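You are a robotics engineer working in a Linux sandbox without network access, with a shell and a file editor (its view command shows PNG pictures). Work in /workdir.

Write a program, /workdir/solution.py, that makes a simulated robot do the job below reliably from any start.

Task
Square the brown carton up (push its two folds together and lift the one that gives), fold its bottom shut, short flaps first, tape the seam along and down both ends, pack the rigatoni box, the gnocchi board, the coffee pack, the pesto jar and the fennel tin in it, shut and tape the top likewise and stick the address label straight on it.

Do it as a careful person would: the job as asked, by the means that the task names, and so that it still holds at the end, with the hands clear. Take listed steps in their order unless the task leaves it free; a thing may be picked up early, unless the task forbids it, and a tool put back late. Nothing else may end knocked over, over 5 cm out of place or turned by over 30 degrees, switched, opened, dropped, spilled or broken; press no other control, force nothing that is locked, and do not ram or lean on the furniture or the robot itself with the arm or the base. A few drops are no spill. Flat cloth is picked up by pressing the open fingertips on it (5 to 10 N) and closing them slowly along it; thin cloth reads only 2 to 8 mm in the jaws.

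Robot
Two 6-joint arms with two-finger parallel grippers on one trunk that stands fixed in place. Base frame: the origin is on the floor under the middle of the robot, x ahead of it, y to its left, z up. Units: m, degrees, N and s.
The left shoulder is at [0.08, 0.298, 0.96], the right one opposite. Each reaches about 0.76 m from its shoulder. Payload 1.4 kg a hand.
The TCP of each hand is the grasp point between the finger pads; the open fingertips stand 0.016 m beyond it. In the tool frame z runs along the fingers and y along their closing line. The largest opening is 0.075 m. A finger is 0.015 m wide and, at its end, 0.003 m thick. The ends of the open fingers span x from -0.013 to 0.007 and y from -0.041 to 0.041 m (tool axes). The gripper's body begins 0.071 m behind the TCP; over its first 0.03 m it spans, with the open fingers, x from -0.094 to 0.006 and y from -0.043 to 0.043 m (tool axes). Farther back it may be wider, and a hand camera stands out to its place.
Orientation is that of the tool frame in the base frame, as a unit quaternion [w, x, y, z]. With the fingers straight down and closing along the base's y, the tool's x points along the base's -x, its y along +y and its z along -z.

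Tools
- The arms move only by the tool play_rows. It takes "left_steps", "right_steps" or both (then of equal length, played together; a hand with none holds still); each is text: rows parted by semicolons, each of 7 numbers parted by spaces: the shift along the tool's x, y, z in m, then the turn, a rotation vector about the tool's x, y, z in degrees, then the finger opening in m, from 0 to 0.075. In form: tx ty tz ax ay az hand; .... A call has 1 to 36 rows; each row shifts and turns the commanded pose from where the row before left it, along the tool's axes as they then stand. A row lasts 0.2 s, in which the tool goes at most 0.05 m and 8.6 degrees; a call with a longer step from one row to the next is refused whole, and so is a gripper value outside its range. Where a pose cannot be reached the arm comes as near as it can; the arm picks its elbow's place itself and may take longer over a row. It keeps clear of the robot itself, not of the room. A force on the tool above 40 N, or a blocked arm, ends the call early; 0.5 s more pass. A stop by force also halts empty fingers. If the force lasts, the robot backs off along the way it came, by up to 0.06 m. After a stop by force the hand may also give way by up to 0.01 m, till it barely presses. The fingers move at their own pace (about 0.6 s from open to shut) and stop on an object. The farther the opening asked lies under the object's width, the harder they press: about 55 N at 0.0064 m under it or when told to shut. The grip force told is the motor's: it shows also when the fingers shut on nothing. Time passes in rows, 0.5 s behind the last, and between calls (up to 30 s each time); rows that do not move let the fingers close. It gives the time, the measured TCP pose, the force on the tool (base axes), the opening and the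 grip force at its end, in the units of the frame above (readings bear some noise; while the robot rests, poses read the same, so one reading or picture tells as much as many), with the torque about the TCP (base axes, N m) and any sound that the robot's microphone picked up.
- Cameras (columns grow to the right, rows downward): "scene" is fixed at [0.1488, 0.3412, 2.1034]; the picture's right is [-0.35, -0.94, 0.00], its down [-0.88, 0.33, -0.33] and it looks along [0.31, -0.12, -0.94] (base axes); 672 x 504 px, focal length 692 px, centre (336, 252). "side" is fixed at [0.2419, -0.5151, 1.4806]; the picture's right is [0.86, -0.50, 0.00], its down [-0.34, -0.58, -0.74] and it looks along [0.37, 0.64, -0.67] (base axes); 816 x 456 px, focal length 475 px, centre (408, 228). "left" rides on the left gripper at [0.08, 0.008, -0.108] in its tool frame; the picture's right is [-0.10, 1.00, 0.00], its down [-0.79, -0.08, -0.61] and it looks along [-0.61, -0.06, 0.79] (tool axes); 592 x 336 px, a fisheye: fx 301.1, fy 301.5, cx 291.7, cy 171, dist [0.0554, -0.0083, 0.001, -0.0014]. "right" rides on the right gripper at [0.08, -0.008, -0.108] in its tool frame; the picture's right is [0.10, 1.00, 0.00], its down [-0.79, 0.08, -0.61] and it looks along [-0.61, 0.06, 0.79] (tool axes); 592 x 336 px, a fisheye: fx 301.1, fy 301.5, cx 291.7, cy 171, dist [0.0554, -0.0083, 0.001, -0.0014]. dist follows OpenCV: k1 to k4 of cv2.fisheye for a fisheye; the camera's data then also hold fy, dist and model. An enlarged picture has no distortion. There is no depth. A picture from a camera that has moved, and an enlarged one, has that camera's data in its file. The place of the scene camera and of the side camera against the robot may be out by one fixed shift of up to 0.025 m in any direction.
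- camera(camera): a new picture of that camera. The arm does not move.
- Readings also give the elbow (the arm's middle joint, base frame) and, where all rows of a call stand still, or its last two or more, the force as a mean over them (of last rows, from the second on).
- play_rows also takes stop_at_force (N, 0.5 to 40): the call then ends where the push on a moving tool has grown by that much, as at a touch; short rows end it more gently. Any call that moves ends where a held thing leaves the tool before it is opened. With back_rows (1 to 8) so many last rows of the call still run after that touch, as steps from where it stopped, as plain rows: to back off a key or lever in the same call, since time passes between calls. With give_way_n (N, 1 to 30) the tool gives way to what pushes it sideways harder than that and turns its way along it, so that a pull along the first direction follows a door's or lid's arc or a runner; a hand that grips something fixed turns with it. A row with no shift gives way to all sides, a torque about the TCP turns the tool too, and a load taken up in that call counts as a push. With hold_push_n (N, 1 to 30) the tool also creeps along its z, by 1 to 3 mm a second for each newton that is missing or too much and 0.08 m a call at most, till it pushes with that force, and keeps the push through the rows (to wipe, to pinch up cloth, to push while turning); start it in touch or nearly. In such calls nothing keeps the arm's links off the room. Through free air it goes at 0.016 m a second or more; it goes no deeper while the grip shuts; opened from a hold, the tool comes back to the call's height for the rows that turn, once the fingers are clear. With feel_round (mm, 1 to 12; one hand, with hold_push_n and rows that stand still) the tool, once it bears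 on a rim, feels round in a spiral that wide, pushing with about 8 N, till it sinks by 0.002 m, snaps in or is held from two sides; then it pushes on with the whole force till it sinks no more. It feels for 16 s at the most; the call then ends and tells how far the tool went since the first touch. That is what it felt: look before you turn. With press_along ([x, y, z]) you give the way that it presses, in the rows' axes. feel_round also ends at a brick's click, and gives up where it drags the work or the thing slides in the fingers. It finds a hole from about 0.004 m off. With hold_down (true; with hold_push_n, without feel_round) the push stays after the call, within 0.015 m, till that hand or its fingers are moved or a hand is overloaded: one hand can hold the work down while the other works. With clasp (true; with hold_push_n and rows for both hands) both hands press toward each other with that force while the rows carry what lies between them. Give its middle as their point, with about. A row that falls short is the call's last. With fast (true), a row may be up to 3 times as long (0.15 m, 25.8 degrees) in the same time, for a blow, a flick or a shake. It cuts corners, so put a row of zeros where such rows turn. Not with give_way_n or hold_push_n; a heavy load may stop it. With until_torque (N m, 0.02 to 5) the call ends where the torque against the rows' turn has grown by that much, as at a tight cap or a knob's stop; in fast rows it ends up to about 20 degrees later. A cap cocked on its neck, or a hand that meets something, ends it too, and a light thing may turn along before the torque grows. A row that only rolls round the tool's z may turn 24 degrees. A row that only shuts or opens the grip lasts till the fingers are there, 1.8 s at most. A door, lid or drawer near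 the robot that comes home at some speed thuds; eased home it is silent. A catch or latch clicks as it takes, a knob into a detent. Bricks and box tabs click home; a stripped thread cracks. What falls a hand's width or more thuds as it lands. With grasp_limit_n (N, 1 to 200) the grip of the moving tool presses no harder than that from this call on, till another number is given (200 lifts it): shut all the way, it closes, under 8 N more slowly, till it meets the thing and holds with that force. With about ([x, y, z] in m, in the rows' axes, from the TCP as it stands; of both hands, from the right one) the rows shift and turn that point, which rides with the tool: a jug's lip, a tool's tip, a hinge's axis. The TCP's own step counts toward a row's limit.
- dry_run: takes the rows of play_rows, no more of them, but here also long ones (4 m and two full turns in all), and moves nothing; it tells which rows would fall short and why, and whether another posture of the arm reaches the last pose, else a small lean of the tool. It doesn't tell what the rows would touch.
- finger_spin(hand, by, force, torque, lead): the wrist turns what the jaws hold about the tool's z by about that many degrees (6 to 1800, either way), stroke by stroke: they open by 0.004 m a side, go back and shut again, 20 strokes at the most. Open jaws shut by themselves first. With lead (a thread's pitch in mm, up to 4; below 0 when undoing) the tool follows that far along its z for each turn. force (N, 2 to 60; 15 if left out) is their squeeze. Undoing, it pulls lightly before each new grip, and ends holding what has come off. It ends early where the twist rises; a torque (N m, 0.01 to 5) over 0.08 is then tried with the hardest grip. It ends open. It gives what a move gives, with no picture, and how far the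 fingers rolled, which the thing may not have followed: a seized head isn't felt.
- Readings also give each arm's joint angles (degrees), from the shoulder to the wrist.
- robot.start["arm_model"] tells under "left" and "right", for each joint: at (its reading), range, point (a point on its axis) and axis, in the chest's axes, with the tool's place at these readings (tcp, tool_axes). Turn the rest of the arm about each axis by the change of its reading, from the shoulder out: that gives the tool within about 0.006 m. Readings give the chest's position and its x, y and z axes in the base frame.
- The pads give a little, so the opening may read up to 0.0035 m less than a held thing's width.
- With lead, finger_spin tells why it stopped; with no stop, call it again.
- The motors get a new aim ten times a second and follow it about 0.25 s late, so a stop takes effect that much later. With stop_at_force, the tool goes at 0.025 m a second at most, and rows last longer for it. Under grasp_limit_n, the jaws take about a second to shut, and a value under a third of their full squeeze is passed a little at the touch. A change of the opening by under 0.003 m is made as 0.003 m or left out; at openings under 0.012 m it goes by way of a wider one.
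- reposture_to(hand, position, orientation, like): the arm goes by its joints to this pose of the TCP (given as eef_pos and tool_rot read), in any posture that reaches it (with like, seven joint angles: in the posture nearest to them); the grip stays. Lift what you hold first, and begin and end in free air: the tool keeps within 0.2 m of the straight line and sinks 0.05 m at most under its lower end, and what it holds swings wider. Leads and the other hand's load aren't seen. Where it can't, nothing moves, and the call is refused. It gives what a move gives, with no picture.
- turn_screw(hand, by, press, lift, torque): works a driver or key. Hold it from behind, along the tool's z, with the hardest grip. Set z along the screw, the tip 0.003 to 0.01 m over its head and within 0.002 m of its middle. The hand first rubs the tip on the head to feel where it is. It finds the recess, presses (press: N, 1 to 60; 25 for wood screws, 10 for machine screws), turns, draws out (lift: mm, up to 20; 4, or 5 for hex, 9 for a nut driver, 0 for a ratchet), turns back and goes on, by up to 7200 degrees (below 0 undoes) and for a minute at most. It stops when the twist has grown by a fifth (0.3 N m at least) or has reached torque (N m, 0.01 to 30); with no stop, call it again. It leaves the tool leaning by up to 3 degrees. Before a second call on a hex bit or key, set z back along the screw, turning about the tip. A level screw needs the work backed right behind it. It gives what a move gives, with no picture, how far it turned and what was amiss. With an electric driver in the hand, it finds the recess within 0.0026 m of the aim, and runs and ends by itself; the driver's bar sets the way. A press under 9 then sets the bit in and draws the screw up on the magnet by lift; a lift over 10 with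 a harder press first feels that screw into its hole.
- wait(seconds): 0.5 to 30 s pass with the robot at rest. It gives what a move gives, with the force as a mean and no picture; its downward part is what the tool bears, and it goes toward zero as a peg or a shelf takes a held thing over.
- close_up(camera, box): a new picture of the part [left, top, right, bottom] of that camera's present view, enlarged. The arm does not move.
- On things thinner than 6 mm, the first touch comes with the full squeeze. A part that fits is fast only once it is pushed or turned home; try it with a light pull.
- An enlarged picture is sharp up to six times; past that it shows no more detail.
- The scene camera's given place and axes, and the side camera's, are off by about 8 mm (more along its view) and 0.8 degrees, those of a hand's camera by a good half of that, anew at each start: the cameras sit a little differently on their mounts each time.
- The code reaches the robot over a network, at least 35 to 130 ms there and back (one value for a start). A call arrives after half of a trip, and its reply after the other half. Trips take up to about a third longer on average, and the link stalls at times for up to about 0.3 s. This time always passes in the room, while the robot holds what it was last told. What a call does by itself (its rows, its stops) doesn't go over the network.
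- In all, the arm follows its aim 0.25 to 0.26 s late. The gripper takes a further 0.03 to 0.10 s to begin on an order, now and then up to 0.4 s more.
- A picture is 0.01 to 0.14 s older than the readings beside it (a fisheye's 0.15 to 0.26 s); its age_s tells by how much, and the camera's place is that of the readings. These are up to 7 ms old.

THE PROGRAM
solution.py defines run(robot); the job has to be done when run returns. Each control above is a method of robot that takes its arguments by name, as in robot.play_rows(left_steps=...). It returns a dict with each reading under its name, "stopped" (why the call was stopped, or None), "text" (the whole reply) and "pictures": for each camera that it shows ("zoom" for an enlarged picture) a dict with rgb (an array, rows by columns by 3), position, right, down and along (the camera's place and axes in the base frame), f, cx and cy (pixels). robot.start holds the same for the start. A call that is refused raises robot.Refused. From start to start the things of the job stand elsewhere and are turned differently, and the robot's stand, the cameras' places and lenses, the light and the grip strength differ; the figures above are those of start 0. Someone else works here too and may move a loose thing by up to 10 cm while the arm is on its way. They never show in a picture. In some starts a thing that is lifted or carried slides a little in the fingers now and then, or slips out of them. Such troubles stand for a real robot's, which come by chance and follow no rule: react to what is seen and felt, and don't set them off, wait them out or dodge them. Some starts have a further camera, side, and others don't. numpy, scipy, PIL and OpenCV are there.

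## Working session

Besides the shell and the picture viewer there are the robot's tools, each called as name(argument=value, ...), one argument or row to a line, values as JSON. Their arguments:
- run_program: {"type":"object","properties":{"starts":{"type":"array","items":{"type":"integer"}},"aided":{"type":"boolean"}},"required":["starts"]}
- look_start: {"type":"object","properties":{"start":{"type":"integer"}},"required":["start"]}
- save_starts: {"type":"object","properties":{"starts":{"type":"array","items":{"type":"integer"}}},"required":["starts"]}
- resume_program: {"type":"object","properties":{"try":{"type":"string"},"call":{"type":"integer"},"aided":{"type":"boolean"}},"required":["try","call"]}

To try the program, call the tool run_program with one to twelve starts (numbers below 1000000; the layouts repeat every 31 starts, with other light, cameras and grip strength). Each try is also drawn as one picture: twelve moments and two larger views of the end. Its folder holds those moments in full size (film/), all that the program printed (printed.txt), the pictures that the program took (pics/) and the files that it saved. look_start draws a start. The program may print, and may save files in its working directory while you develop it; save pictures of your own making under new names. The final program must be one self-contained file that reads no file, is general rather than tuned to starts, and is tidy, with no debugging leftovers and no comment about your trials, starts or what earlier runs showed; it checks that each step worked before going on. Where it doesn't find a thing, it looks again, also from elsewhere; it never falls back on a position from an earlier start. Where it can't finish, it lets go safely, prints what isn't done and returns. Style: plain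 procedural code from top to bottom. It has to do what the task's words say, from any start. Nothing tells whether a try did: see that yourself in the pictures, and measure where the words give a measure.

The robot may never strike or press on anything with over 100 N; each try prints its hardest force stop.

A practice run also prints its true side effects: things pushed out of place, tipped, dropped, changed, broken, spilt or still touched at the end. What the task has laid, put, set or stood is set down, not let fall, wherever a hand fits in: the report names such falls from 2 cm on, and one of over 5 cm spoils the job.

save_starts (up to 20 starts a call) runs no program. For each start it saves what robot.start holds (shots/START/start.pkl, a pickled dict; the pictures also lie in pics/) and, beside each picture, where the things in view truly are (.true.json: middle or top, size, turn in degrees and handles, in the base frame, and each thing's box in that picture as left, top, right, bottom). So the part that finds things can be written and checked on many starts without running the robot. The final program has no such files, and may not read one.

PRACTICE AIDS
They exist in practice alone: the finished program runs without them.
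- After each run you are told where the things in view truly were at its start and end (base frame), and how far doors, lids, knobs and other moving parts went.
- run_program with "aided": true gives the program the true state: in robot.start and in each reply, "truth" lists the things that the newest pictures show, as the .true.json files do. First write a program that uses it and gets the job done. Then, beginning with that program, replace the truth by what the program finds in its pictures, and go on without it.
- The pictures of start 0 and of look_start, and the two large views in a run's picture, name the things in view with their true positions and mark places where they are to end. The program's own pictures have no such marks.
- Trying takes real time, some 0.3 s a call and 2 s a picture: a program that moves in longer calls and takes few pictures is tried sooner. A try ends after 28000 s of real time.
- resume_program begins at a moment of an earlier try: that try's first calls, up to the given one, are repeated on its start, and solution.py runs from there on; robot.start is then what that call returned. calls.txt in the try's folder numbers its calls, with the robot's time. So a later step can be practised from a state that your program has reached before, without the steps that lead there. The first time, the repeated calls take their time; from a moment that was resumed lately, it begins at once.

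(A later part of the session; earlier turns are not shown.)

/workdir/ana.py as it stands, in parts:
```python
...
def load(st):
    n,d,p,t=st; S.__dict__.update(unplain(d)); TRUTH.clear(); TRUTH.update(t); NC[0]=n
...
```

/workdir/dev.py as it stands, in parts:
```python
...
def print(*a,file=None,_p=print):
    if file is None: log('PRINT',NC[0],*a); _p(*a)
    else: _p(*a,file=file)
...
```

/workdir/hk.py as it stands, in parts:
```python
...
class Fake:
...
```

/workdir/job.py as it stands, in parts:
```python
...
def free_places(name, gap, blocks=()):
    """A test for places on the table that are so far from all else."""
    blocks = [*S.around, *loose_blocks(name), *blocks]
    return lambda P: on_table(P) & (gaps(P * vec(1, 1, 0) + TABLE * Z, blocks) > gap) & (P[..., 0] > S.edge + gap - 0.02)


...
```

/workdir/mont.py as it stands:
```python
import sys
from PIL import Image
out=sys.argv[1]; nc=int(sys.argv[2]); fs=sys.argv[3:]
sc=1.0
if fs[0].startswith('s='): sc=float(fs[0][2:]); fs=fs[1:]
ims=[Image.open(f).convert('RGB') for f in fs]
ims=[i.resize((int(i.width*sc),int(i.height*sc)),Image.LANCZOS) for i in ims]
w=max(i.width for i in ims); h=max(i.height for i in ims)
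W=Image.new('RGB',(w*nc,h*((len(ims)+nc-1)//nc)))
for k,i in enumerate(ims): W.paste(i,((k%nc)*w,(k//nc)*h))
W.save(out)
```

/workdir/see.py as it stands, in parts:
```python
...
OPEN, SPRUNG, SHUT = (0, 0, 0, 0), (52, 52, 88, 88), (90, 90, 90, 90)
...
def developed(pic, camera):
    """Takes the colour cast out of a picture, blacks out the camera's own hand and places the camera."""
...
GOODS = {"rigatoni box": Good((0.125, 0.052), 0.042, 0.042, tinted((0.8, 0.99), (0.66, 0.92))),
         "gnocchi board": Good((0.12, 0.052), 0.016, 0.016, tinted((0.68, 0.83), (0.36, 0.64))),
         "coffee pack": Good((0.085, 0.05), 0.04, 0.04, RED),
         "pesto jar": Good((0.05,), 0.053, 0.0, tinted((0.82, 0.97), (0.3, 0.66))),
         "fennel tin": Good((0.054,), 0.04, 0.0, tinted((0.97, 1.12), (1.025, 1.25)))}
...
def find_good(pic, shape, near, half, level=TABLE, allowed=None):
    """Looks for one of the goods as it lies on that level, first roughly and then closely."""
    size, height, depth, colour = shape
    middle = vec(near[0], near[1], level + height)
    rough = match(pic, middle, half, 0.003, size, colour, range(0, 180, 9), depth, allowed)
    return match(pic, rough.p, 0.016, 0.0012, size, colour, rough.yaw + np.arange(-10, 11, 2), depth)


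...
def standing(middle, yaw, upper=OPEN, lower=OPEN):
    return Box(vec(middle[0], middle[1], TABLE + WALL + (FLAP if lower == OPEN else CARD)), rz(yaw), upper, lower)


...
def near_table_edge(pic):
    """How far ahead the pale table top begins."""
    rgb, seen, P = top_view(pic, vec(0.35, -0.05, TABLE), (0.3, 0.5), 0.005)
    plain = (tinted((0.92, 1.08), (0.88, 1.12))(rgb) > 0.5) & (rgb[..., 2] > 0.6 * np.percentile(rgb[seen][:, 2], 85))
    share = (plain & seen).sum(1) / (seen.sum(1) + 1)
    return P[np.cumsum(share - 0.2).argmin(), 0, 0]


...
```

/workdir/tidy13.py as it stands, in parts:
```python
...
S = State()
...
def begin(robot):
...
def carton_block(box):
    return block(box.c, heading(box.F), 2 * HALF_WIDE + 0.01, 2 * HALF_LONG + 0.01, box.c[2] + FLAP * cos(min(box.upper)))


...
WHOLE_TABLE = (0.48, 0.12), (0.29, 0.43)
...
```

View /workdir/runs/081_start149/film.png

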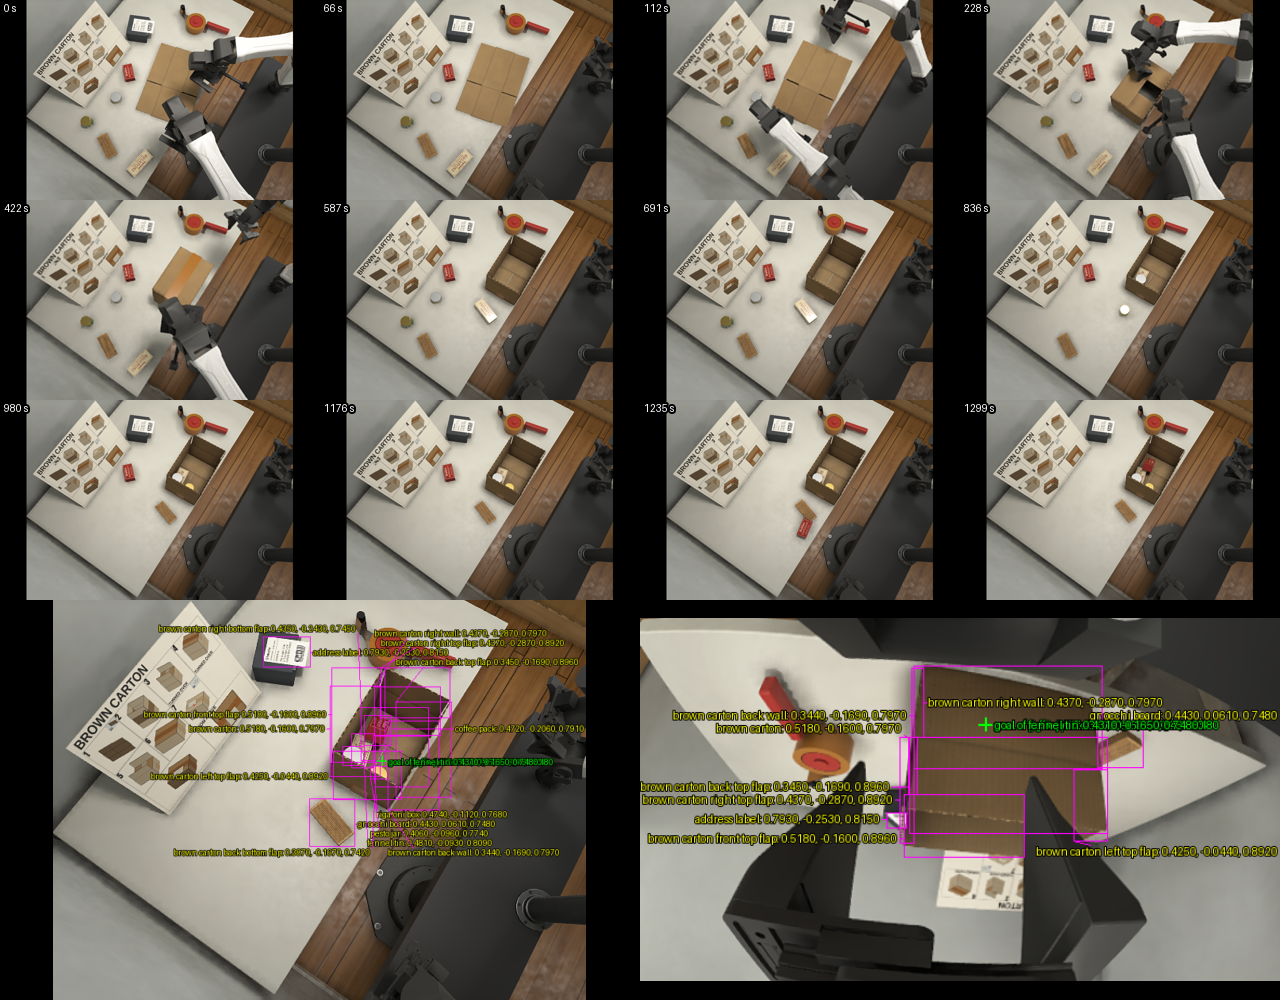

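View /workdir/v/m.png

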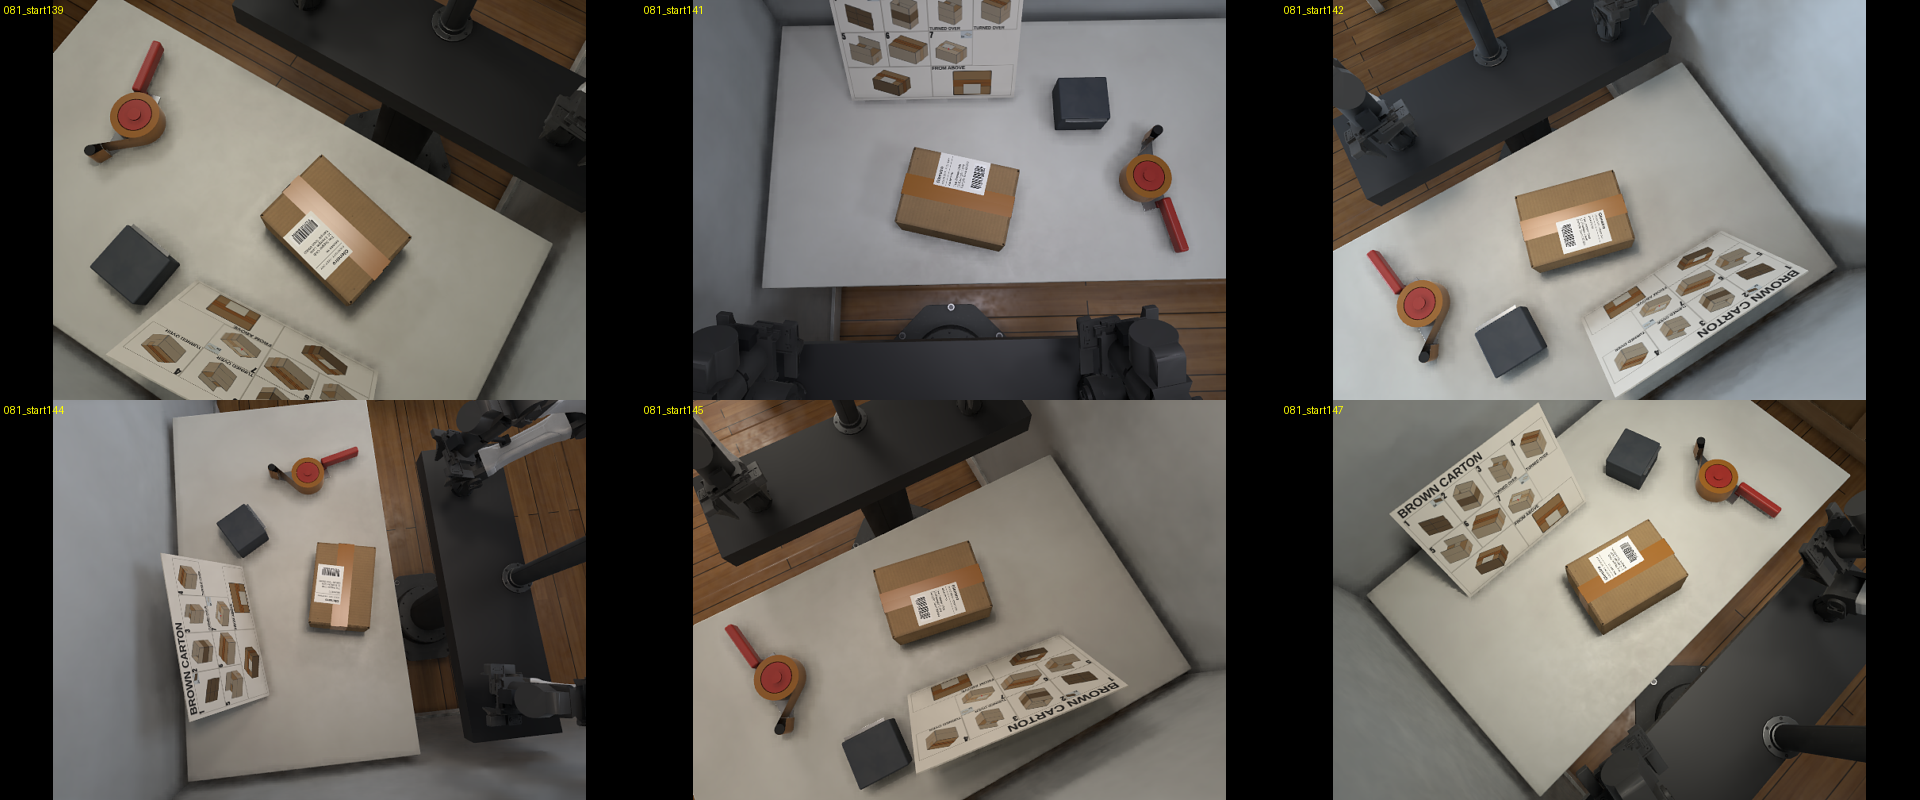

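View /workdir/v/m2.png

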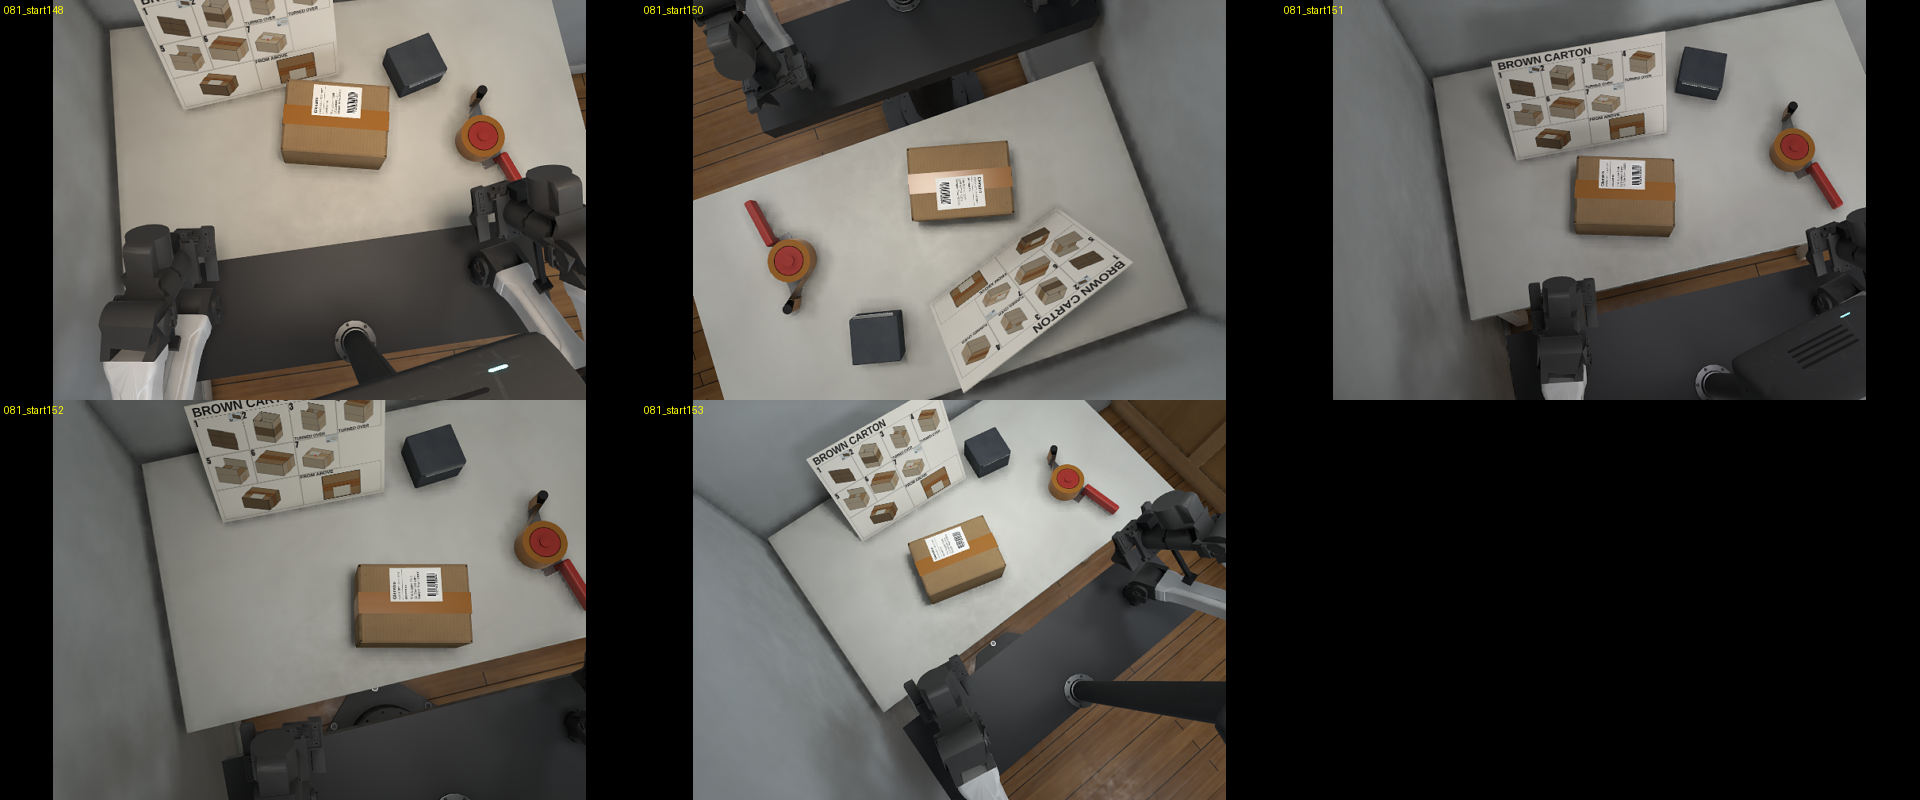

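```bash
cd /workdir; sed -n '/^def spot_goods/,/^def square_up/p' job.py | head -110; sed -n '/^def find_good(/,/^def /p' see.py; sed -n '/^GOODS/,/^$/p' see.py; R=runs/081_start149/pics; python3 mont.py v/m.png 3 s=0.9 $R/325_scene.png $R/329_left.png $R/338_left.png $R/422_scene.png $R/426_right.png $R/435_right.png
```

```text
def spot_goods(names):
    """Looks for these goods with the scene camera, if need be also with the left arm aside. Gives its picture and those not seen."""
    go_to_rest()
    pic = table_picture()
    unseen = [name for name in names if not spot_good(pic, name)]
    if unseen:
        get_to({"left": Way(*arm_points("left", ASIDE)[4:], 0.075)}, rest=1)
        pic = table_picture(pic)
    return pic, [name for name in unseen if not spot_good(pic, name)]


def faint_match(pic, name, handled, near, half):
    """The best place and shape for one whose colour may be lost in glare. One that was handled may have toppled."""
    shapes = [GOODS[name], GOODS[name]._replace(colour=unlike_table)] + ([TOPPLED[name]] if handled and name in TOPPLED else [])
    beyond = [*room_blocks()[2:], block((S.bounds[0] + 0.58, 0), 0, 1, 3, 1)]
    finds = [find_good(pic, shape, near, half, allowed=free_places(name, 0.02, beyond if k else ())) for k, shape in enumerate(shapes)]
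    best = np.argmax([found.score for found in finds])
    return finds[best], shapes[best] if best == 2 else GOODS[name]


def seek_good(pic, name, handled):
    """Looks for one that the picture doesn't show well: with the left hand's camera, and past the arm's new place."""
    if not handled and any(faint_match(pic, name, handled, p, 0.008)[0].score > 0.9 for p in last_seen(name)):
        return True
    hint = faint_match(pic, name, handled, *WHOLE_TABLE)[0]
    log('seek', name[:3], '%.2f' % hint.score)
    for target in last_seen(name) + [hint.p] * (hint.score > 0.75) + [vec(x, y, TABLE) for x, y in ((0.34, 0.34), (0.53, 0.33), (0.45, 0.12))]:
        for _ in range(2):
            close, far = look_at("left", target, 0.36, (-60, -30, 0), S.around), table_picture(pic)
            if spot_good(close, name) or spot_good(far, name):
                return True
            found, shape = faint_match(close, name, handled, target, 0.16)
            aimed, target = np.linalg.norm((found.p - target)[:2]) < 0.05, found.p
            backing = max(faint_match(view, name, handled, target, 0.01)[0].score for view in (pic, far))
            log('faint %.2f %.2f' % (found.score, backing), aimed)
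            if aimed and (found.score > 1.25 or min(found.score, backing) > 0.95):
                note_good(name, found, shape)
                return True
            if aimed or found.score < 0.7:
                break
    return False


def survey_goods(box):
    """Notes where the goods lie round the flat carton."""
    S.around = [block(middle_of(box), heading(box.F), 0.28, 0.41, 0.8)]
    pic, unseen = spot_goods(reversed(GOODS))
    for name in unseen:
        seek_good(pic, name, False)
    go_to_rest()


def survey(box):
    """Notes where the table ends and where the other things lie."""
    pic = snap("scene")
    S.edge = min(near_table_edge(pic), middle_of(box)[0] - 0.09)
    S.bounds[0] = max(S.edge + 0.38, middle_of(box)[0] + 0.15)
    found = find_label(pic, (0.65, -0.3), (0.22, 0.22), LABEL_LEVEL)
    S.label = found if found.score > 1.2 else None
    survey_goods(box)
    S.gun = S.gun_home = find_gun(False)
    S.gun_grasp, S.roller = GUN_GRASP, -GUN_GRASP.T @ HANDLE


def at_left_fold(base, angle, newtons, off=0.0, up=0.0):
    """The shut left fingers on the table against the lower fold. The base is the middle of the wall that lies there."""
    down = min(newtons, ramp(angle, [10, 30, 45], [8, 2, 0]))
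    return tip(on(base, 0, 0.127 + off, up + ramp(angle, [35, 60], [0.001, 0.006])),
               base.F @ rx(-ramp(angle, [65, 95], [17, 32])) @ DOWN, 0, base.F @ vec(0, -newtons, -down))


def toward_left_fold(base, angle):
    return base.F @ unit(vec(0, 0.24 + 0.17 * cos(angle), -0.17 * sin(angle)))


def at_right_fold(base, gap, angle, newtons, lift=0.005, off=0.0, down=0.0):
    """One right fingertip in the crease of the fold that rises. While that lies flat, the other one reaches the table."""
    R = base.F @ ry(-min(12, angle / 5)) @ rx(25) @ DOWN
    fold = on(base, 0, -0.121 - 0.173 * cos(angle) - off, (gap + 0.006) * sin(25) + 0.173 * (sin(angle) - sin(2)) + lift)
    return tip(fold - (gap / 2 + 0.003) * R @ Y, R, gap, newtons * toward_left_fold(base, angle) - down * Z)


def round_right_fold(base, angle, newtons=0.0, down=0.0, off=0.0, back=0.0):
    """The open right fingers with the risen fold between their tips. Past square, the left one rests on top."""
    R, depth = base.F @ ry(-10) @ rx(30) @ DOWN, ramp(angle, [85, 97], [0.022, 0.032])
    finger = on(base, 0, -0.125 - 0.17 * cos(angle) + depth * cos(max(angle, 60)) / sin(max(angle, 60)) - off, 0.008 + 0.17 * sin(angle) - depth)
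    return tip(finger + R @ vec(0, 0.0325, -back), R, 0.065, newtons * toward_left_fold(base, angle) - down * Z)


def base_of(box):
    F = rz(heading(box.F))
    return Box(middle_of(box) * vec(1, 1, 0) + TABLE * Z + 0.085 * cos(box.angle) * F @ Y, F)


def lying_on(base, angles):
    return [lying(on(base, 0, -0.085 * cos(angle), 0), heading(base.F), angle) for angle in angles]


def at_folds(box, along, off=0.0, up=0.0, newtons=0.0):
    """Both hands with shut fingers on the table, against the folds of the flat carton."""
    F, middle = rz(heading(box.F)), vec(*middle_of(box)[:2], TABLE + 0.004 + up)
    return {h: tip(middle + F @ vec(along, s * (0.209 + off), 0), F @ ry(-25) @ DOWN, 0, newtons * F @ vec(0, -s, -0.5))
            for h, s in SIDE.items()}


def slide_flat(box, shift, along):
    goal = moved(box, shift)
    travel(at_folds(box, along, 0.01, 0.12))
    play(both([at_folds(box, along, 0.01, 0.005)]), step=0.02)
    play(both([at_folds(box, along, 0.008), at_folds(box, along, 0, 0, 4)]), step=0.006, rest=1)
def find_good(pic, shape, near, half, level=TABLE, allowed=None):
    """Looks for one of the goods as it lies on that level, first roughly and then closely."""
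    size, height, depth, colour = shape
    middle = vec(near[0], near[1], level + height)
    rough = match(pic, middle, half, 0.003, size, colour, range(0, 180, 9), depth, allowed)
    return match(pic, rough.p, 0.016, 0.0012, size, colour, rough.yaw + np.arange(-10, 11, 2), depth)


def lying(middle, yaw, angle=90, lower=OPEN):
GOODS = {"rigatoni box": Good((0.125, 0.052), 0.042, 0.042, tinted((0.8, 0.99), (0.66, 0.92))),
         "gnocchi board": Good((0.12, 0.052), 0.016, 0.016, tinted((0.68, 0.83), (0.36, 0.64))),
         "coffee pack": Good((0.085, 0.05), 0.04, 0.04, RED),
         "pesto jar": Good((0.05,), 0.053, 0.0, tinted((0.82, 0.97), (0.3, 0.66))),
         "fennel tin": Good((0.054,), 0.04, 0.0, tinted((0.97, 1.12), (1.025, 1.25)))}
TOPPLED = {"pesto jar": Good((0.053, 0.05), 0.027, 0.0, unlike_table), "fennel tin": Good((0.054, 0.04), 0.028, 0.0, unlike_table)}
```

View /workdir/v/m.png

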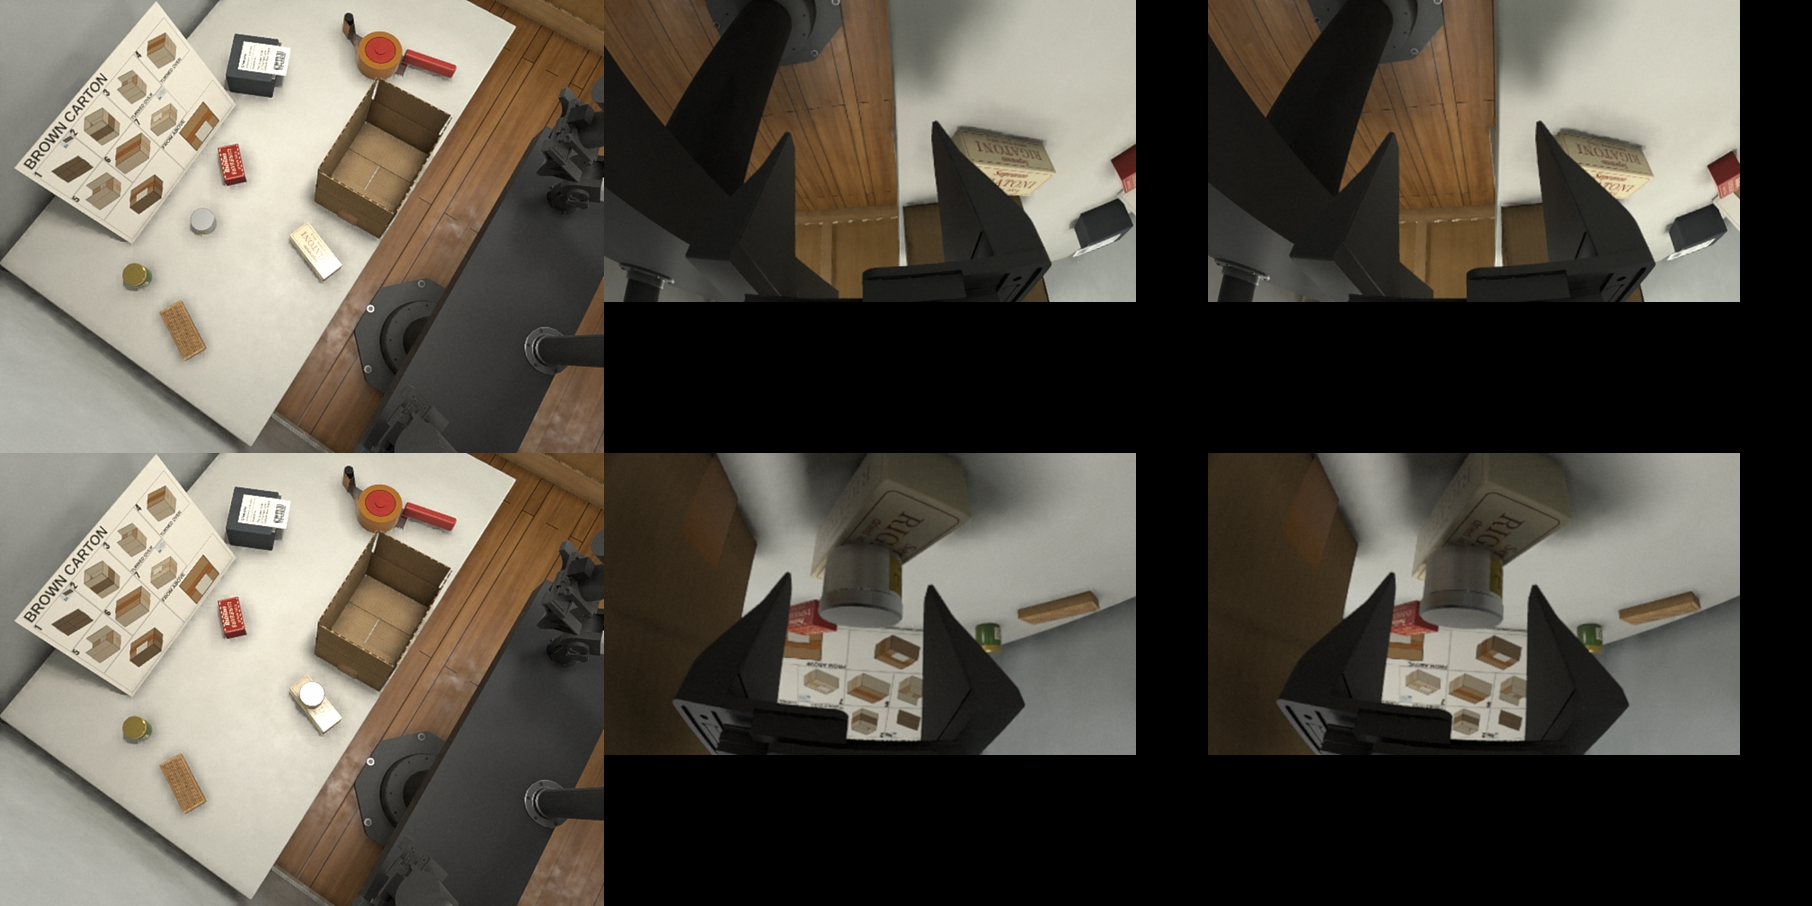

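```bash
cd /workdir; sed -n '/^def table_picture/,/^def spot_goods/p' job.py; sed -n '/^def free_places/,/^$/p' job.py; sed -n '/^def match(/,/^def find_good/p' see.py; sed -n '/^def snap/,/^def /p' see.py;  sed -n '/^def near_table_edge/,/^$/p' see.py job.py; grep -n "^def " see.py | head -40; cat runs/081_start149/pics/325_scene.json | head -c 600; python3 - <<'E'
import json
for r,ns in (('149',(329,338,349)),):
    for n in ns:
        d=json.load(open(f'/workdir/runs/081_start{r}/pics/{n}_left.json')); print(n,d['position'],d['along'])
E
```

```text
def table_picture(earlier=None):
    """A picture from the scene camera in which the arms are blacked out, or filled in from an earlier one."""
    pic = snap("scene")
    for hand in SIDE:
        for point, radius in zip(*whole_arm(hand, Way(*pose(hand), width(hand)))):
            size = (radius + 0.012) * pic["f"] / np.linalg.norm(point - pic["position"])
            cv2.circle(pic["rgb"], project(pic, point).astype(int).tolist(), int(size), (0, 0, 0), -1)
    if earlier:
        hidden = pic["rgb"].max(2) == 0
        pic["rgb"][hidden] = earlier["rgb"][hidden]
    return pic


def free_places(name, gap, blocks=()):
    """A test for places on the table that are so far from all else."""
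    blocks = [*S.around, *loose_blocks(name), *blocks]
    return lambda P: on_table(P) & (gaps(P * vec(1, 1, 0) + TABLE * Z, blocks) > gap) & (P[..., 0] > S.edge + gap - 0.02)


def spot_good(pic, name):
    """Notes where the picture shows one of the goods on the table, by its colour and outline."""
    for near, half in [(p, 0.12) for p in last_seen(name)] + [WHOLE_TABLE]:
        found = find_good(pic, GOODS[name], near, half, allowed=free_places(name, 0.005))
        if found.score > 1.3:
            note_good(name, found, GOODS[name])
            return True
    return False


def spot_goods(names):
def free_places(name, gap, blocks=()):
    """A test for places on the table that are so far from all else."""
    blocks = [*S.around, *loose_blocks(name), *blocks]
    return lambda P: on_table(P) & (gaps(P * vec(1, 1, 0) + TABLE * Z, blocks) > gap) & (P[..., 0] > S.edge + gap - 0.02)

def match(pic, middle, half, pixel, size, colour, yaws, depth=0.0, allowed=None):
    """The best place for a level top of some colour, with sides of that depth. The score is 2 at the most."""
    rgb, seen, P = top_view(pic, middle, np.add(half, np.linalg.norm(size) / 2 + depth + 4 * pixel), pixel)
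    a, b, strength = edge_field(cv2.GaussianBlur(np.log(rgb + 15), (0, 0), 0.7))
    a, b = (part * seen / (strength + 0.015 ** 2) for part in (a, b))
    tinted = colour(rgb) * seen
    within = (np.abs(P - middle)[..., :2] <= np.add(half, 1e-6)).all(2) & (True if allowed is None else allowed(P))
    eye, best = pic["position"] - middle, Find(middle, 0.0, -9.0)
    for yaw in yaws if len(size) > 1 else [0]:
        top = footprint(size, yaw)
        inside, band = stencil(np.vstack([top, top + (eye - top) * depth / (eye[2] + depth)]), pixel)
        ka, kb, weight = edge_field(inside)
        score = sum(cv2.filter2D(image.astype(np.float32), -1, kernel, borderType=cv2.BORDER_CONSTANT) for image, kernel in
                    ((a, ka / weight.sum()), (b, kb / weight.sum()), (tinted, inside / inside.sum() - 0.5 * band / band.sum())))
        score = np.where(within, score, -9)
        at = np.unravel_index(score.argmax(), score.shape)
        if score[at] > best.score:
            best = Find(P[at], float(yaw), float(score[at]))
    return best


def tinted(green, blue):
    """A test for colours whose green and blue, as parts of their red, lie in these ranges."""
    def test(rgb):
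        parts = (rgb[..., 1:] + 3) / (rgb[..., :1] + 3)
        low, high = np.transpose([green, blue])
        return np.clip(np.minimum(parts - low, high - parts) / 0.04 + 0.5, 0, 1).prod(-1)
    return test


def pale(rgb):
    brightness = cv2.dilate(rgb.min(2), np.ones((3, 3), np.uint8))
    return np.clip(brightness / (np.percentile(brightness, 92) + 1) * 4 - 2.4, 0, 1) * tinted((0.92, 1.1), (0.92, 1.15))(rgb)


def unlike_table(rgb):
    colours = np.log(rgb + 15)
    return np.clip(np.abs(colours - np.median(colours[rgb.min(2) >= np.median(rgb.min(2))], 0)).max(2) / 0.1 - 1.7, 0, 1)


BROWN, RED = tinted((0.68, 0.87), (0.3, 0.66)), tinted((0.1, 0.68), (0.1, 0.64))
LABEL, LABEL_LEVEL = (0.114, 0.076), TABLE + 0.075
Good = namedtuple("Good", "size height depth colour")
GOODS = {"rigatoni box": Good((0.125, 0.052), 0.042, 0.042, tinted((0.8, 0.99), (0.66, 0.92))),
         "gnocchi board": Good((0.12, 0.052), 0.016, 0.016, tinted((0.68, 0.83), (0.36, 0.64))),
         "coffee pack": Good((0.085, 0.05), 0.04, 0.04, RED),
         "pesto jar": Good((0.05,), 0.053, 0.0, tinted((0.82, 0.97), (0.3, 0.66))),
         "fennel tin": Good((0.054,), 0.04, 0.0, tinted((0.97, 1.12), (1.025, 1.25)))}
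TOPPLED = {"pesto jar": Good((0.053, 0.05), 0.027, 0.0, unlike_table), "fennel tin": Good((0.054, 0.04), 0.028, 0.0, unlike_table)}


def find_good(pic, shape, near, half, level=TABLE, allowed=None):
def snap(camera, middle=None, radius=0.3):
    """A new picture; from the scene camera, an enlarged one of what lies within the radius of the middle."""
    if middle is None or camera in SIDE:
        return developed(call("camera", camera=camera)["pictures"][camera], camera)
    whole = S.overview
    size = vec(*whole["rgb"].shape[1::-1])
    half = np.minimum(size / 2, size / size[1] * radius * whole["f"] / np.linalg.norm(middle - whole["position"]))
    centre = np.clip(project(placed(whole, S.errors[camera]), middle), half, size - half)
    box = [int(v) for v in (*(centre - half), *(centre + half))]
    return developed(call("close_up", camera=camera, box=box)["pictures"]["zoom"], camera)


def adjust(misfit, x, spread, scale, rounds=3, prior=0.0):
def near_table_edge(pic):
    """How far ahead the pale table top begins."""
    rgb, seen, P = top_view(pic, vec(0.35, -0.05, TABLE), (0.3, 0.5), 0.005)
    plain = (tinted((0.92, 1.08), (0.88, 1.12))(rgb) > 0.5) & (rgb[..., 2] > 0.6 * np.percentile(rgb[seen][:, 2], 85))
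    share = (plain & seen).sum(1) / (seen.sum(1) + 1)
    return P[np.cumsum(share - 0.2).argmin(), 0, 0]

10:def on(box, across, along, up):
15:def heading(F):
19:def project(pic, P):
30:def sample(image, uv):
35:def shifted(pic, position, spin):
39:def placed(pic, errors):
50:def developed(pic, camera):
74:def snap(camera, middle=None, radius=0.3):
86:def adjust(misfit, x, spread, scale, rounds=3, prior=0.0):
96:def shape_of(box):
101:def is_lying(box):
105:def slabs(box, bent=0.0):
131:def outline(pic, parts):
155:def brownness(rgb):
159:def card_edges(pic, parts, reach):
182:def edge_misfit(pic, parts, edges):
187:def moved(box, by):
197:def finger_ends(pic, errors):
203:def seen_finger_ends(pics):
217:def calibrate(pics, box):
254:def top_view(pic, middle, half, pixel):
264:def edge_field(image):
270:def footprint(size, yaw):
277:def stencil(points, pixel):
286:def match(pic, middle, half, pixel, size, colour, yaws, depth=0.0, allowed=None):
307:def tinted(green, blue):
316:def pale(rgb):
321:def unlike_table(rgb):
337:def find_good(pic, shape, near, half, level=TABLE, allowed=None):
345:def lying(middle, yaw, angle=90, lower=OPEN):
351:def standing(middle, yaw, upper=OPEN, lower=OPEN):
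355:def leaning(box, angle):
361:def middle_of(box):
365:def find_flat_carton(pic):
370:def outline_seen(pic, parts, scale):
384:def fit_carton(pics, box):
401:def near_table_edge(pic):
409:def tape_marks(pic, box, places):
417:def find_hub(pic, near, half):
423:def find_handle(pic, hub):
{"position": [0.3528, 0.2564, 1.8049], "right": [-0.8378, -0.546, 0.0], "down": [-0.5264, 0.8078, -0.2653], "along": [0.1449, -0.2223, -0.9642], "f": 516.4, "cx": 336.0, "cy": 252.0, "age_s": 0.106}329 [0.3234, 0.3114, 0.9169] [-0.1311, -0.7797, -0.6123]
338 [0.3177, 0.3122, 0.9177] [-0.1018, -0.7841, -0.6122]
349 [0.3236, 0.3114, 0.9173] [-0.132, -0.7777, -0.6146]
```

```bash
cd /workdir; export OMP_NUM_THREADS=1 OPENBLAS_NUM_THREADS=1; sed -n '50,72p' see.py; sed -n '/^def on_table/,/^$/p;/^def last_seen/,/^$/p;/^def note_good/,/^$/p' job.py; grep -n "^WHOLE_TABLE" job.py; cat > hv.py <<'E'
from hk import *
import json,glob
from PIL import Image
def load(f,cam='scene'):
    d=json.load(open(f+'.json')); d['rgb']=np.array(Image.open(f+'.png').convert('RGB')); return developed(d,cam)
def fresh(run):
    f=Fake(); f.at={}; begin(f)
    pic=load('runs/%s/pics/002_scene'%run); S.edge=near_table_edge(pic); S.overview=pic
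if __name__=='__main__':
  for run in ('081_start149','081_start144','081_start145','081_start139','081_start153'):
    fresh(run); print(run,'edge',S.edge)
    fs=[f[:-4] for f in sorted(glob.glob('runs/%s/pics/*_scene.png'%run)) if 280<int(f.split('/')[-1][:3])<420][:7]
    for f in fs:
        pic=load(f); S.around=[carton_block(standing((0.43,-0.17),0,lower=SHUT))]
        s=f.split('/')[-1]
        for gap in (0.005,0.045):
            r=find_good(pic,GOODS['rigatoni box'],(0.38,0.17),(0.14,0.22),allowed=lambda P:free_places('rigatoni box',0.005)(P)&(P[...,0]>S.edge+gap-0.02))
            s+='   %s %4.0f %.2f'%(r.p[:2],r.yaw,r.score)
        print('  ',s)
E
python3 hv.py
```

```text
def developed(pic, camera):
    """Takes the colour cast out of a picture, blacks out the camera's own hand and places the camera."""
    pic = dict(pic, name=camera, red=pic["rgb"][..., 0], read=read_pose(camera) if camera in SIDE else None)
    view, rgb = placed(pic, S.errors[camera]), pic["rgb"].astype(np.float32) + 1
    if camera in SIDE:
        p, R = pose(camera)
        half, hidden = width(camera) / 2, np.zeros(pic["rgb"].shape[:2], np.uint8)
        finger = [vec(0.008, half, 0.018), vec(0.008, half + 0.006, 0.018), vec(-0.014, half, 0.018),
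                  vec(-0.003, half + 0.034, -0.062), vec(-0.08, half + 0.034, -0.062), vec(-0.08, half, -0.062),
                  vec(0.008, half, -0.062), vec(-0.014, half + 0.006, 0.018)]
        plate = [vec(x, y, z) for x in (-0.09, 0.008) for y in (-0.048, 0.048) for z in (-0.095, -0.06)]
        for part in (finger, finger * vec(1, -1, 1), plate):
            cv2.fillConvexPoly(hidden, cv2.convexHull(project(view, p + np.array(part) @ R.T).astype(np.int32)), 1)
        rgb[cv2.dilate(hidden, np.ones((15, 15), np.uint8)) > 0] = 0
    if camera not in S.white:
        table = np.stack(np.meshgrid(np.arange(0.33, 0.66, 0.01), np.arange(-0.5, 0.44, 0.01), [TABLE]), -1)[:, :, 0]
        colours = sample(rgb, project(view, table)).reshape(-1, 3)
        colours = colours[colours.min(1) > 1]
        white = np.median(colours[colours[:, 2] >= np.percentile(colours[:, 2], 75)], 0)
        S.white[camera] = white / white[1]
    pic["rgb"] = view["rgb"] = rgb / S.white[camera].astype(np.float32)
    return view

def on_table(P):
    """Where goods may lie: within the left arm's reach."""
    return np.hypot(P[..., 0] - 0.06, P[..., 1] - 0.3) < 0.77

def last_seen(name):
    return [at.p for other, at in S.goods.items() if other == name]

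def note_good(name, found, shape):
    S.goods[name], S.shapes[name] = found, shape
    log(versus(name, found, 1), 'toppled' * (shape is not GOODS[name])) if versus(name, found, 1) else None
    widen_bounds()

5:WHOLE_TABLE = (0.48, 0.12), (0.29, 0.43)
081_start149 edge 0.33500000000000024
   310_scene   [0.417 0.334]   81 1.73   [0.417 0.334]   81 1.73
   325_scene   [0.453 0.049]  160 1.06   [0.453 0.049]  160 1.06
   334_scene   [0.453 0.049]  160 1.07   [0.453 0.049]  160 1.07
   345_scene   [0.453 0.049]  160 1.07   [0.453 0.049]  160 1.07
   356_scene   [0.453 0.049]  160 1.06   [0.453 0.049]  160 1.06
   367_scene   [0.453 0.049]  160 1.07   [0.453 0.049]  160 1.07
   378_scene   [0.453 0.049]  160 1.06   [0.453 0.049]  160 1.06
081_start144 edge 0.2700000000000002
   292_scene   [0.468 0.352]   22 1.62   [0.468 0.352]   22 1.62
   294_scene   [0.468 0.352]   22 1.61   [0.468 0.352]   22 1.61
   312_scene   [0.468 0.352]   22 1.62   [0.468 0.352]   22 1.62
   314_scene   [0.468 0.352]   22 1.61   [0.468 0.352]   22 1.61
   332_scene   [0.468 0.352]   22 1.62   [0.468 0.352]   22 1.62
   343_scene   [0.495 0.267]   23 1.70   [0.495 0.267]   23 1.70
   357_scene   [0.383 0.052]  160 1.00   [0.383 0.052]  160 1.00
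081_start145 edge 0.23000000000000015
   300_scene   [0.377 0.259]   61 1.64   [0.377 0.259]   61 1.64
   317_scene   [0.377 0.259]   61 1.63   [0.377 0.259]   61 1.63
   328_scene   [0.302 0.315]   59 1.58   [0.302 0.315]   59 1.58
   342_scene   [0.392 0.058]  162 1.63   [0.392 0.058]  162 1.63
   359_scene   [0.499 0.222]   67 0.57   [0.499 0.222]   67 0.57
   373_scene   [0.372 0.064]  162 0.59   [0.372 0.064]  162 0.59
   390_scene   [ 0.227 -0.035]   73 0.63   [0.279 0.387]   90 0.38
081_start139 edge 0.21500000000000014
   287_scene   [0.377 0.321]  133 1.64   [0.377 0.321]  133 1.64
   289_scene   [0.377 0.321]  133 1.64   [0.377 0.321]  133 1.64
   307_scene   [0.377 0.321]  133 1.64   [0.377 0.321]  133 1.64
   309_scene   [0.377 0.321]  133 1.65   [0.377 0.321]  133 1.65
   325_scene   [0.368 0.069]  160 1.65   [0.368 0.069]  160 1.65
   327_scene   [0.368 0.069]  160 1.67   [0.368 0.069]  160 1.67
   337_scene   [0.365 0.126]  160 1.71   [0.365 0.126]  160 1.71
081_start153 edge 0.22500000000000014
   288_scene   [0.384 0.294]   81 1.52   [0.384 0.294]   81 1.52
   303_scene   [0.384 0.294]   81 1.53   [0.384 0.294]   81 1.53
   320_scene   [0.384 0.294]   81 1.53   [0.384 0.294]   81 1.53
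   329_scene   [0.441 0.303]   79 1.58   [0.441 0.303]   79 1.58
   343_scene   [0.441 0.303]   79 1.58   [0.441 0.303]   79 1.58
   360_scene   [0.441 0.303]   79 1.59   [0.441 0.303]   79 1.59
   374_scene   [0.383 0.054]  160 1.62   [0.383 0.054]  160 1.62
```

```bash
cd /workdir; export OMP_NUM_THREADS=1 OPENBLAS_NUM_THREADS=1; cat > hv2.py <<'E'
from hv import *
for run,fs in (('081_start149',('325','334','378','400')),('081_start144',('357',))):
    fresh(run)
    for f in fs:
        pic=load('runs/%s/pics/%s_scene'%(run,f)); S.around=[carton_block(standing((0.43,-0.17),0,lower=SHUT))]
        for near,half in (((0.45,0.05),0.12),WHOLE_TABLE):
            r=find_good(pic,GOODS['rigatoni box'],near,half,allowed=free_places('rigatoni box',0.005))
            print(run,f,near,r.p,r.yaw,'%.2f'%r.score)
        r=find_good(pic,GOODS['rigatoni box']._replace(colour=unlike_table),(0.42,0.05),0.05); print('   unlike',r.p,r.yaw,'%.2f'%r.score)
E
python3 hv2.py; awk 'NR>=296 && NR<=332' runs/081_start149/calls.txt | tr '\n' ';'; ls runs/081_start144/pics | grep png | awk -F_ '$1>=340 && $1<=410' | tr '\n' ' '; python3 - <<'E'
import json
for n in ('314_left','329_left','338_left'):
    d=json.load(open(f'/workdir/runs/081_start149/pics/{n}.json')); print(n,d['position'],d['along'],d['right'])
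E
```

```text
081_start149 325 (0.45, 0.05) [0.452 0.049 0.782] 160.0 1.06
081_start149 325 (0.48, 0.12) [0.453 0.049 0.782] 160.0 1.06
   unlike [0.451 0.058 0.782] 160.0 0.71
081_start149 334 (0.45, 0.05) [0.452 0.049 0.782] 160.0 1.06
081_start149 334 (0.48, 0.12) [0.453 0.049 0.782] 160.0 1.07
   unlike [0.451 0.058 0.782] 160.0 0.70
081_start149 378 (0.45, 0.05) [0.452 0.049 0.782] 160.0 1.06
081_start149 378 (0.48, 0.12) [0.453 0.049 0.782] 160.0 1.07
   unlike [0.451 0.059 0.782] 160.0 0.71
081_start149 400 (0.45, 0.05) [0.452 0.049 0.782] 160.0 1.06
081_start149 400 (0.48, 0.12) [0.453 0.049 0.782] 160.0 1.06
   unlike [0.451 0.058 0.782] 160.0 0.71
081_start144 357 (0.45, 0.05) [0.383 0.053 0.782] 160.0 0.99
081_start144 357 (0.48, 0.12) [0.382 0.052 0.782] 160.0 1.00
   unlike [0.382 0.051 0.782] 160.0 1.21
296 541.3 s play_rows;297 541.4 s camera;298 543.8 s play_rows;299 549.3 s play_rows;300 551.0 s wait;301 552.4 s play_rows;302 556.6 s play_rows;303 560.1 s play_rows;304 560.2 s camera;305 560.9 s close_up;306 566.4 s play_rows;307 567.8 s play_rows;308 567.8 s camera;309 570.2 s play_rows;310 575.5 s play_rows;311 577.1 s wait;312 578.8 s play_rows;313 583.0 s play_rows;314 587.1 s play_rows;315 587.2 s camera;316 587.9 s close_up;317 592.9 s play_rows;318 594.2 s play_rows;319 594.2 s camera;320 596.6 s play_rows;321 602.0 s play_rows;322 603.5 s wait;323 604.9 s play_rows;324 609.0 s play_rows;325 612.7 s play_rows;326 612.8 s camera;327 613.5 s close_up;328 618.5 s play_rows;329 619.9 s play_rows;330 619.9 s camera;331 622.3 s play_rows;332 627.6 s play_rows;343_scene.png 344_zoom.png 347_left.png 357_scene.png 359_scene.png 361_left.png 362_scene.png 364_zoom.png 367_right.png 380_scene.png 381_zoom.png 384_left.png 394_scene.png 396_scene.png 398_left.png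 399_scene.png 401_zoom.png 404_right.png 314_left [0.3717, 0.2223, 0.9205] [0.2175, 0.7521, -0.6221] [-0.9426, 0.3275, 0.0664]
329_left [0.3234, 0.3114, 0.9169] [-0.1311, -0.7797, -0.6123] [0.9856, -0.1695, 0.0049]
338_left [0.3177, 0.3122, 0.9177] [-0.1018, -0.7841, -0.6122] [0.9912, -0.1324, 0.0048]
```

```bash
cd /workdir; export OMP_NUM_THREADS=1 OPENBLAS_NUM_THREADS=1; cat > hv2.py <<'E'
from hv import *
for run,fs in (('081_start149',('325','378')),):
    fresh(run)
    for f in fs:
      for e in (0.335,0.32,0.31,0.30,0.28):
        S.edge=e
        pic=load('runs/%s/pics/%s_scene'%(run,f)); S.around=[carton_block(standing((0.43,-0.17),0,lower=SHUT))]
        r=find_good(pic,GOODS['rigatoni box'],*WHOLE_TABLE,allowed=free_places('rigatoni box',0.005))
        print(run,f,e,r.p,r.yaw,'%.2f'%r.score)
    print(S.white)
    for f in ('057_zoom','059_scene','061_scene','062_scene'):
        try: print(f,near_table_edge(load('runs/%s/pics/%s'%(run,f))))
        except Exception as x: print(f,x)
E
python3 hv2.py; ls runs/081_start149/pics | grep png | awk -F_ '$1>=50 && $1<=75' | tr '\n' ' '; sed -n '/^def study_carton/,/^$/p' job.py; R=runs/081_start149/pics; python3 mont.py v/m.png 3 s=0.9 $R/310_scene.png $R/314_left.png $R/349_left.png runs/081_start144/pics/343_scene.png runs/081_start144/pics/332_scene.png runs/081_start144/pics/347_left.png
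```

```text
081_start149 325 0.335 [0.453 0.049 0.782] 160.0 1.06
081_start149 325 0.32 [0.313 0.175 0.782] 90.0 1.44
081_start149 325 0.31 [0.313 0.175 0.782] 90.0 1.44
081_start149 325 0.3 [0.313 0.175 0.782] 90.0 1.44
081_start149 325 0.28 [0.313 0.175 0.782] 90.0 1.44
081_start149 378 0.335 [0.453 0.049 0.782] 160.0 1.07
081_start149 378 0.32 [0.313 0.176 0.782] 90.0 1.43
081_start149 378 0.31 [0.313 0.176 0.782] 90.0 1.43
081_start149 378 0.3 [0.313 0.176 0.782] 90.0 1.43
081_start149 378 0.28 [0.313 0.176 0.782] 90.0 1.43
{'scene': array([1.025, 1.   , 0.922], dtype=float32)}
057_zoom 0.33500000000000024
059_scene 0.33500000000000024
061_scene 0.33500000000000024
062_scene 0.33500000000000024
050_right.png 052_right.png 055_right.png 057_zoom.png 059_scene.png 061_scene.png 062_scene.png 071_zoom.png 072_left.png 073_right.png def study_carton():
    """Finds the flat carton and learns from many views of it how far the arms and cameras are from their readings."""
    play({h: joint_path(h, REST) for h in SIDE}, step=0.04, rest=1)
    for _ in range(3):
        S.overview = snap("scene")
        box = find_flat_carton(S.overview)
        if not box:
            continue
        pics, high = [snap("scene", middle_of(box))], vec(0, -10, -15, 0, 0, 0)
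        for hand in SIDE:
            postures = need(study_postures(hand, box), "the flat carton is out of the hands' sight")
            play({hand: joint_path(hand, (REST + postures[0]) / 2 + high)}, step=0.045, swing=8)
            for q in postures:
                play({hand: joint_path(hand, q)}, step=0.045, swing=8, rest=2)
                pics.append(snap(hand))
            play({hand: joint_path(hand, (REST + q) / 2 + high, REST)}, step=0.045, swing=8)
        box, support = calibrate(pics, box)
        S.cmd = {h: Way(*true_pose(h, *S.sent[h], S.errors[h]), 0.075) for h in SIDE}
        again = fit_carton([snap("scene", middle_of(box))], box)
        if min(support.values()) > 0.45 and again.support > 0.55 and np.linalg.norm(again.box.c - box.c) < 0.004:
            return box
    raise Unfinished("the flat carton was not found")
```

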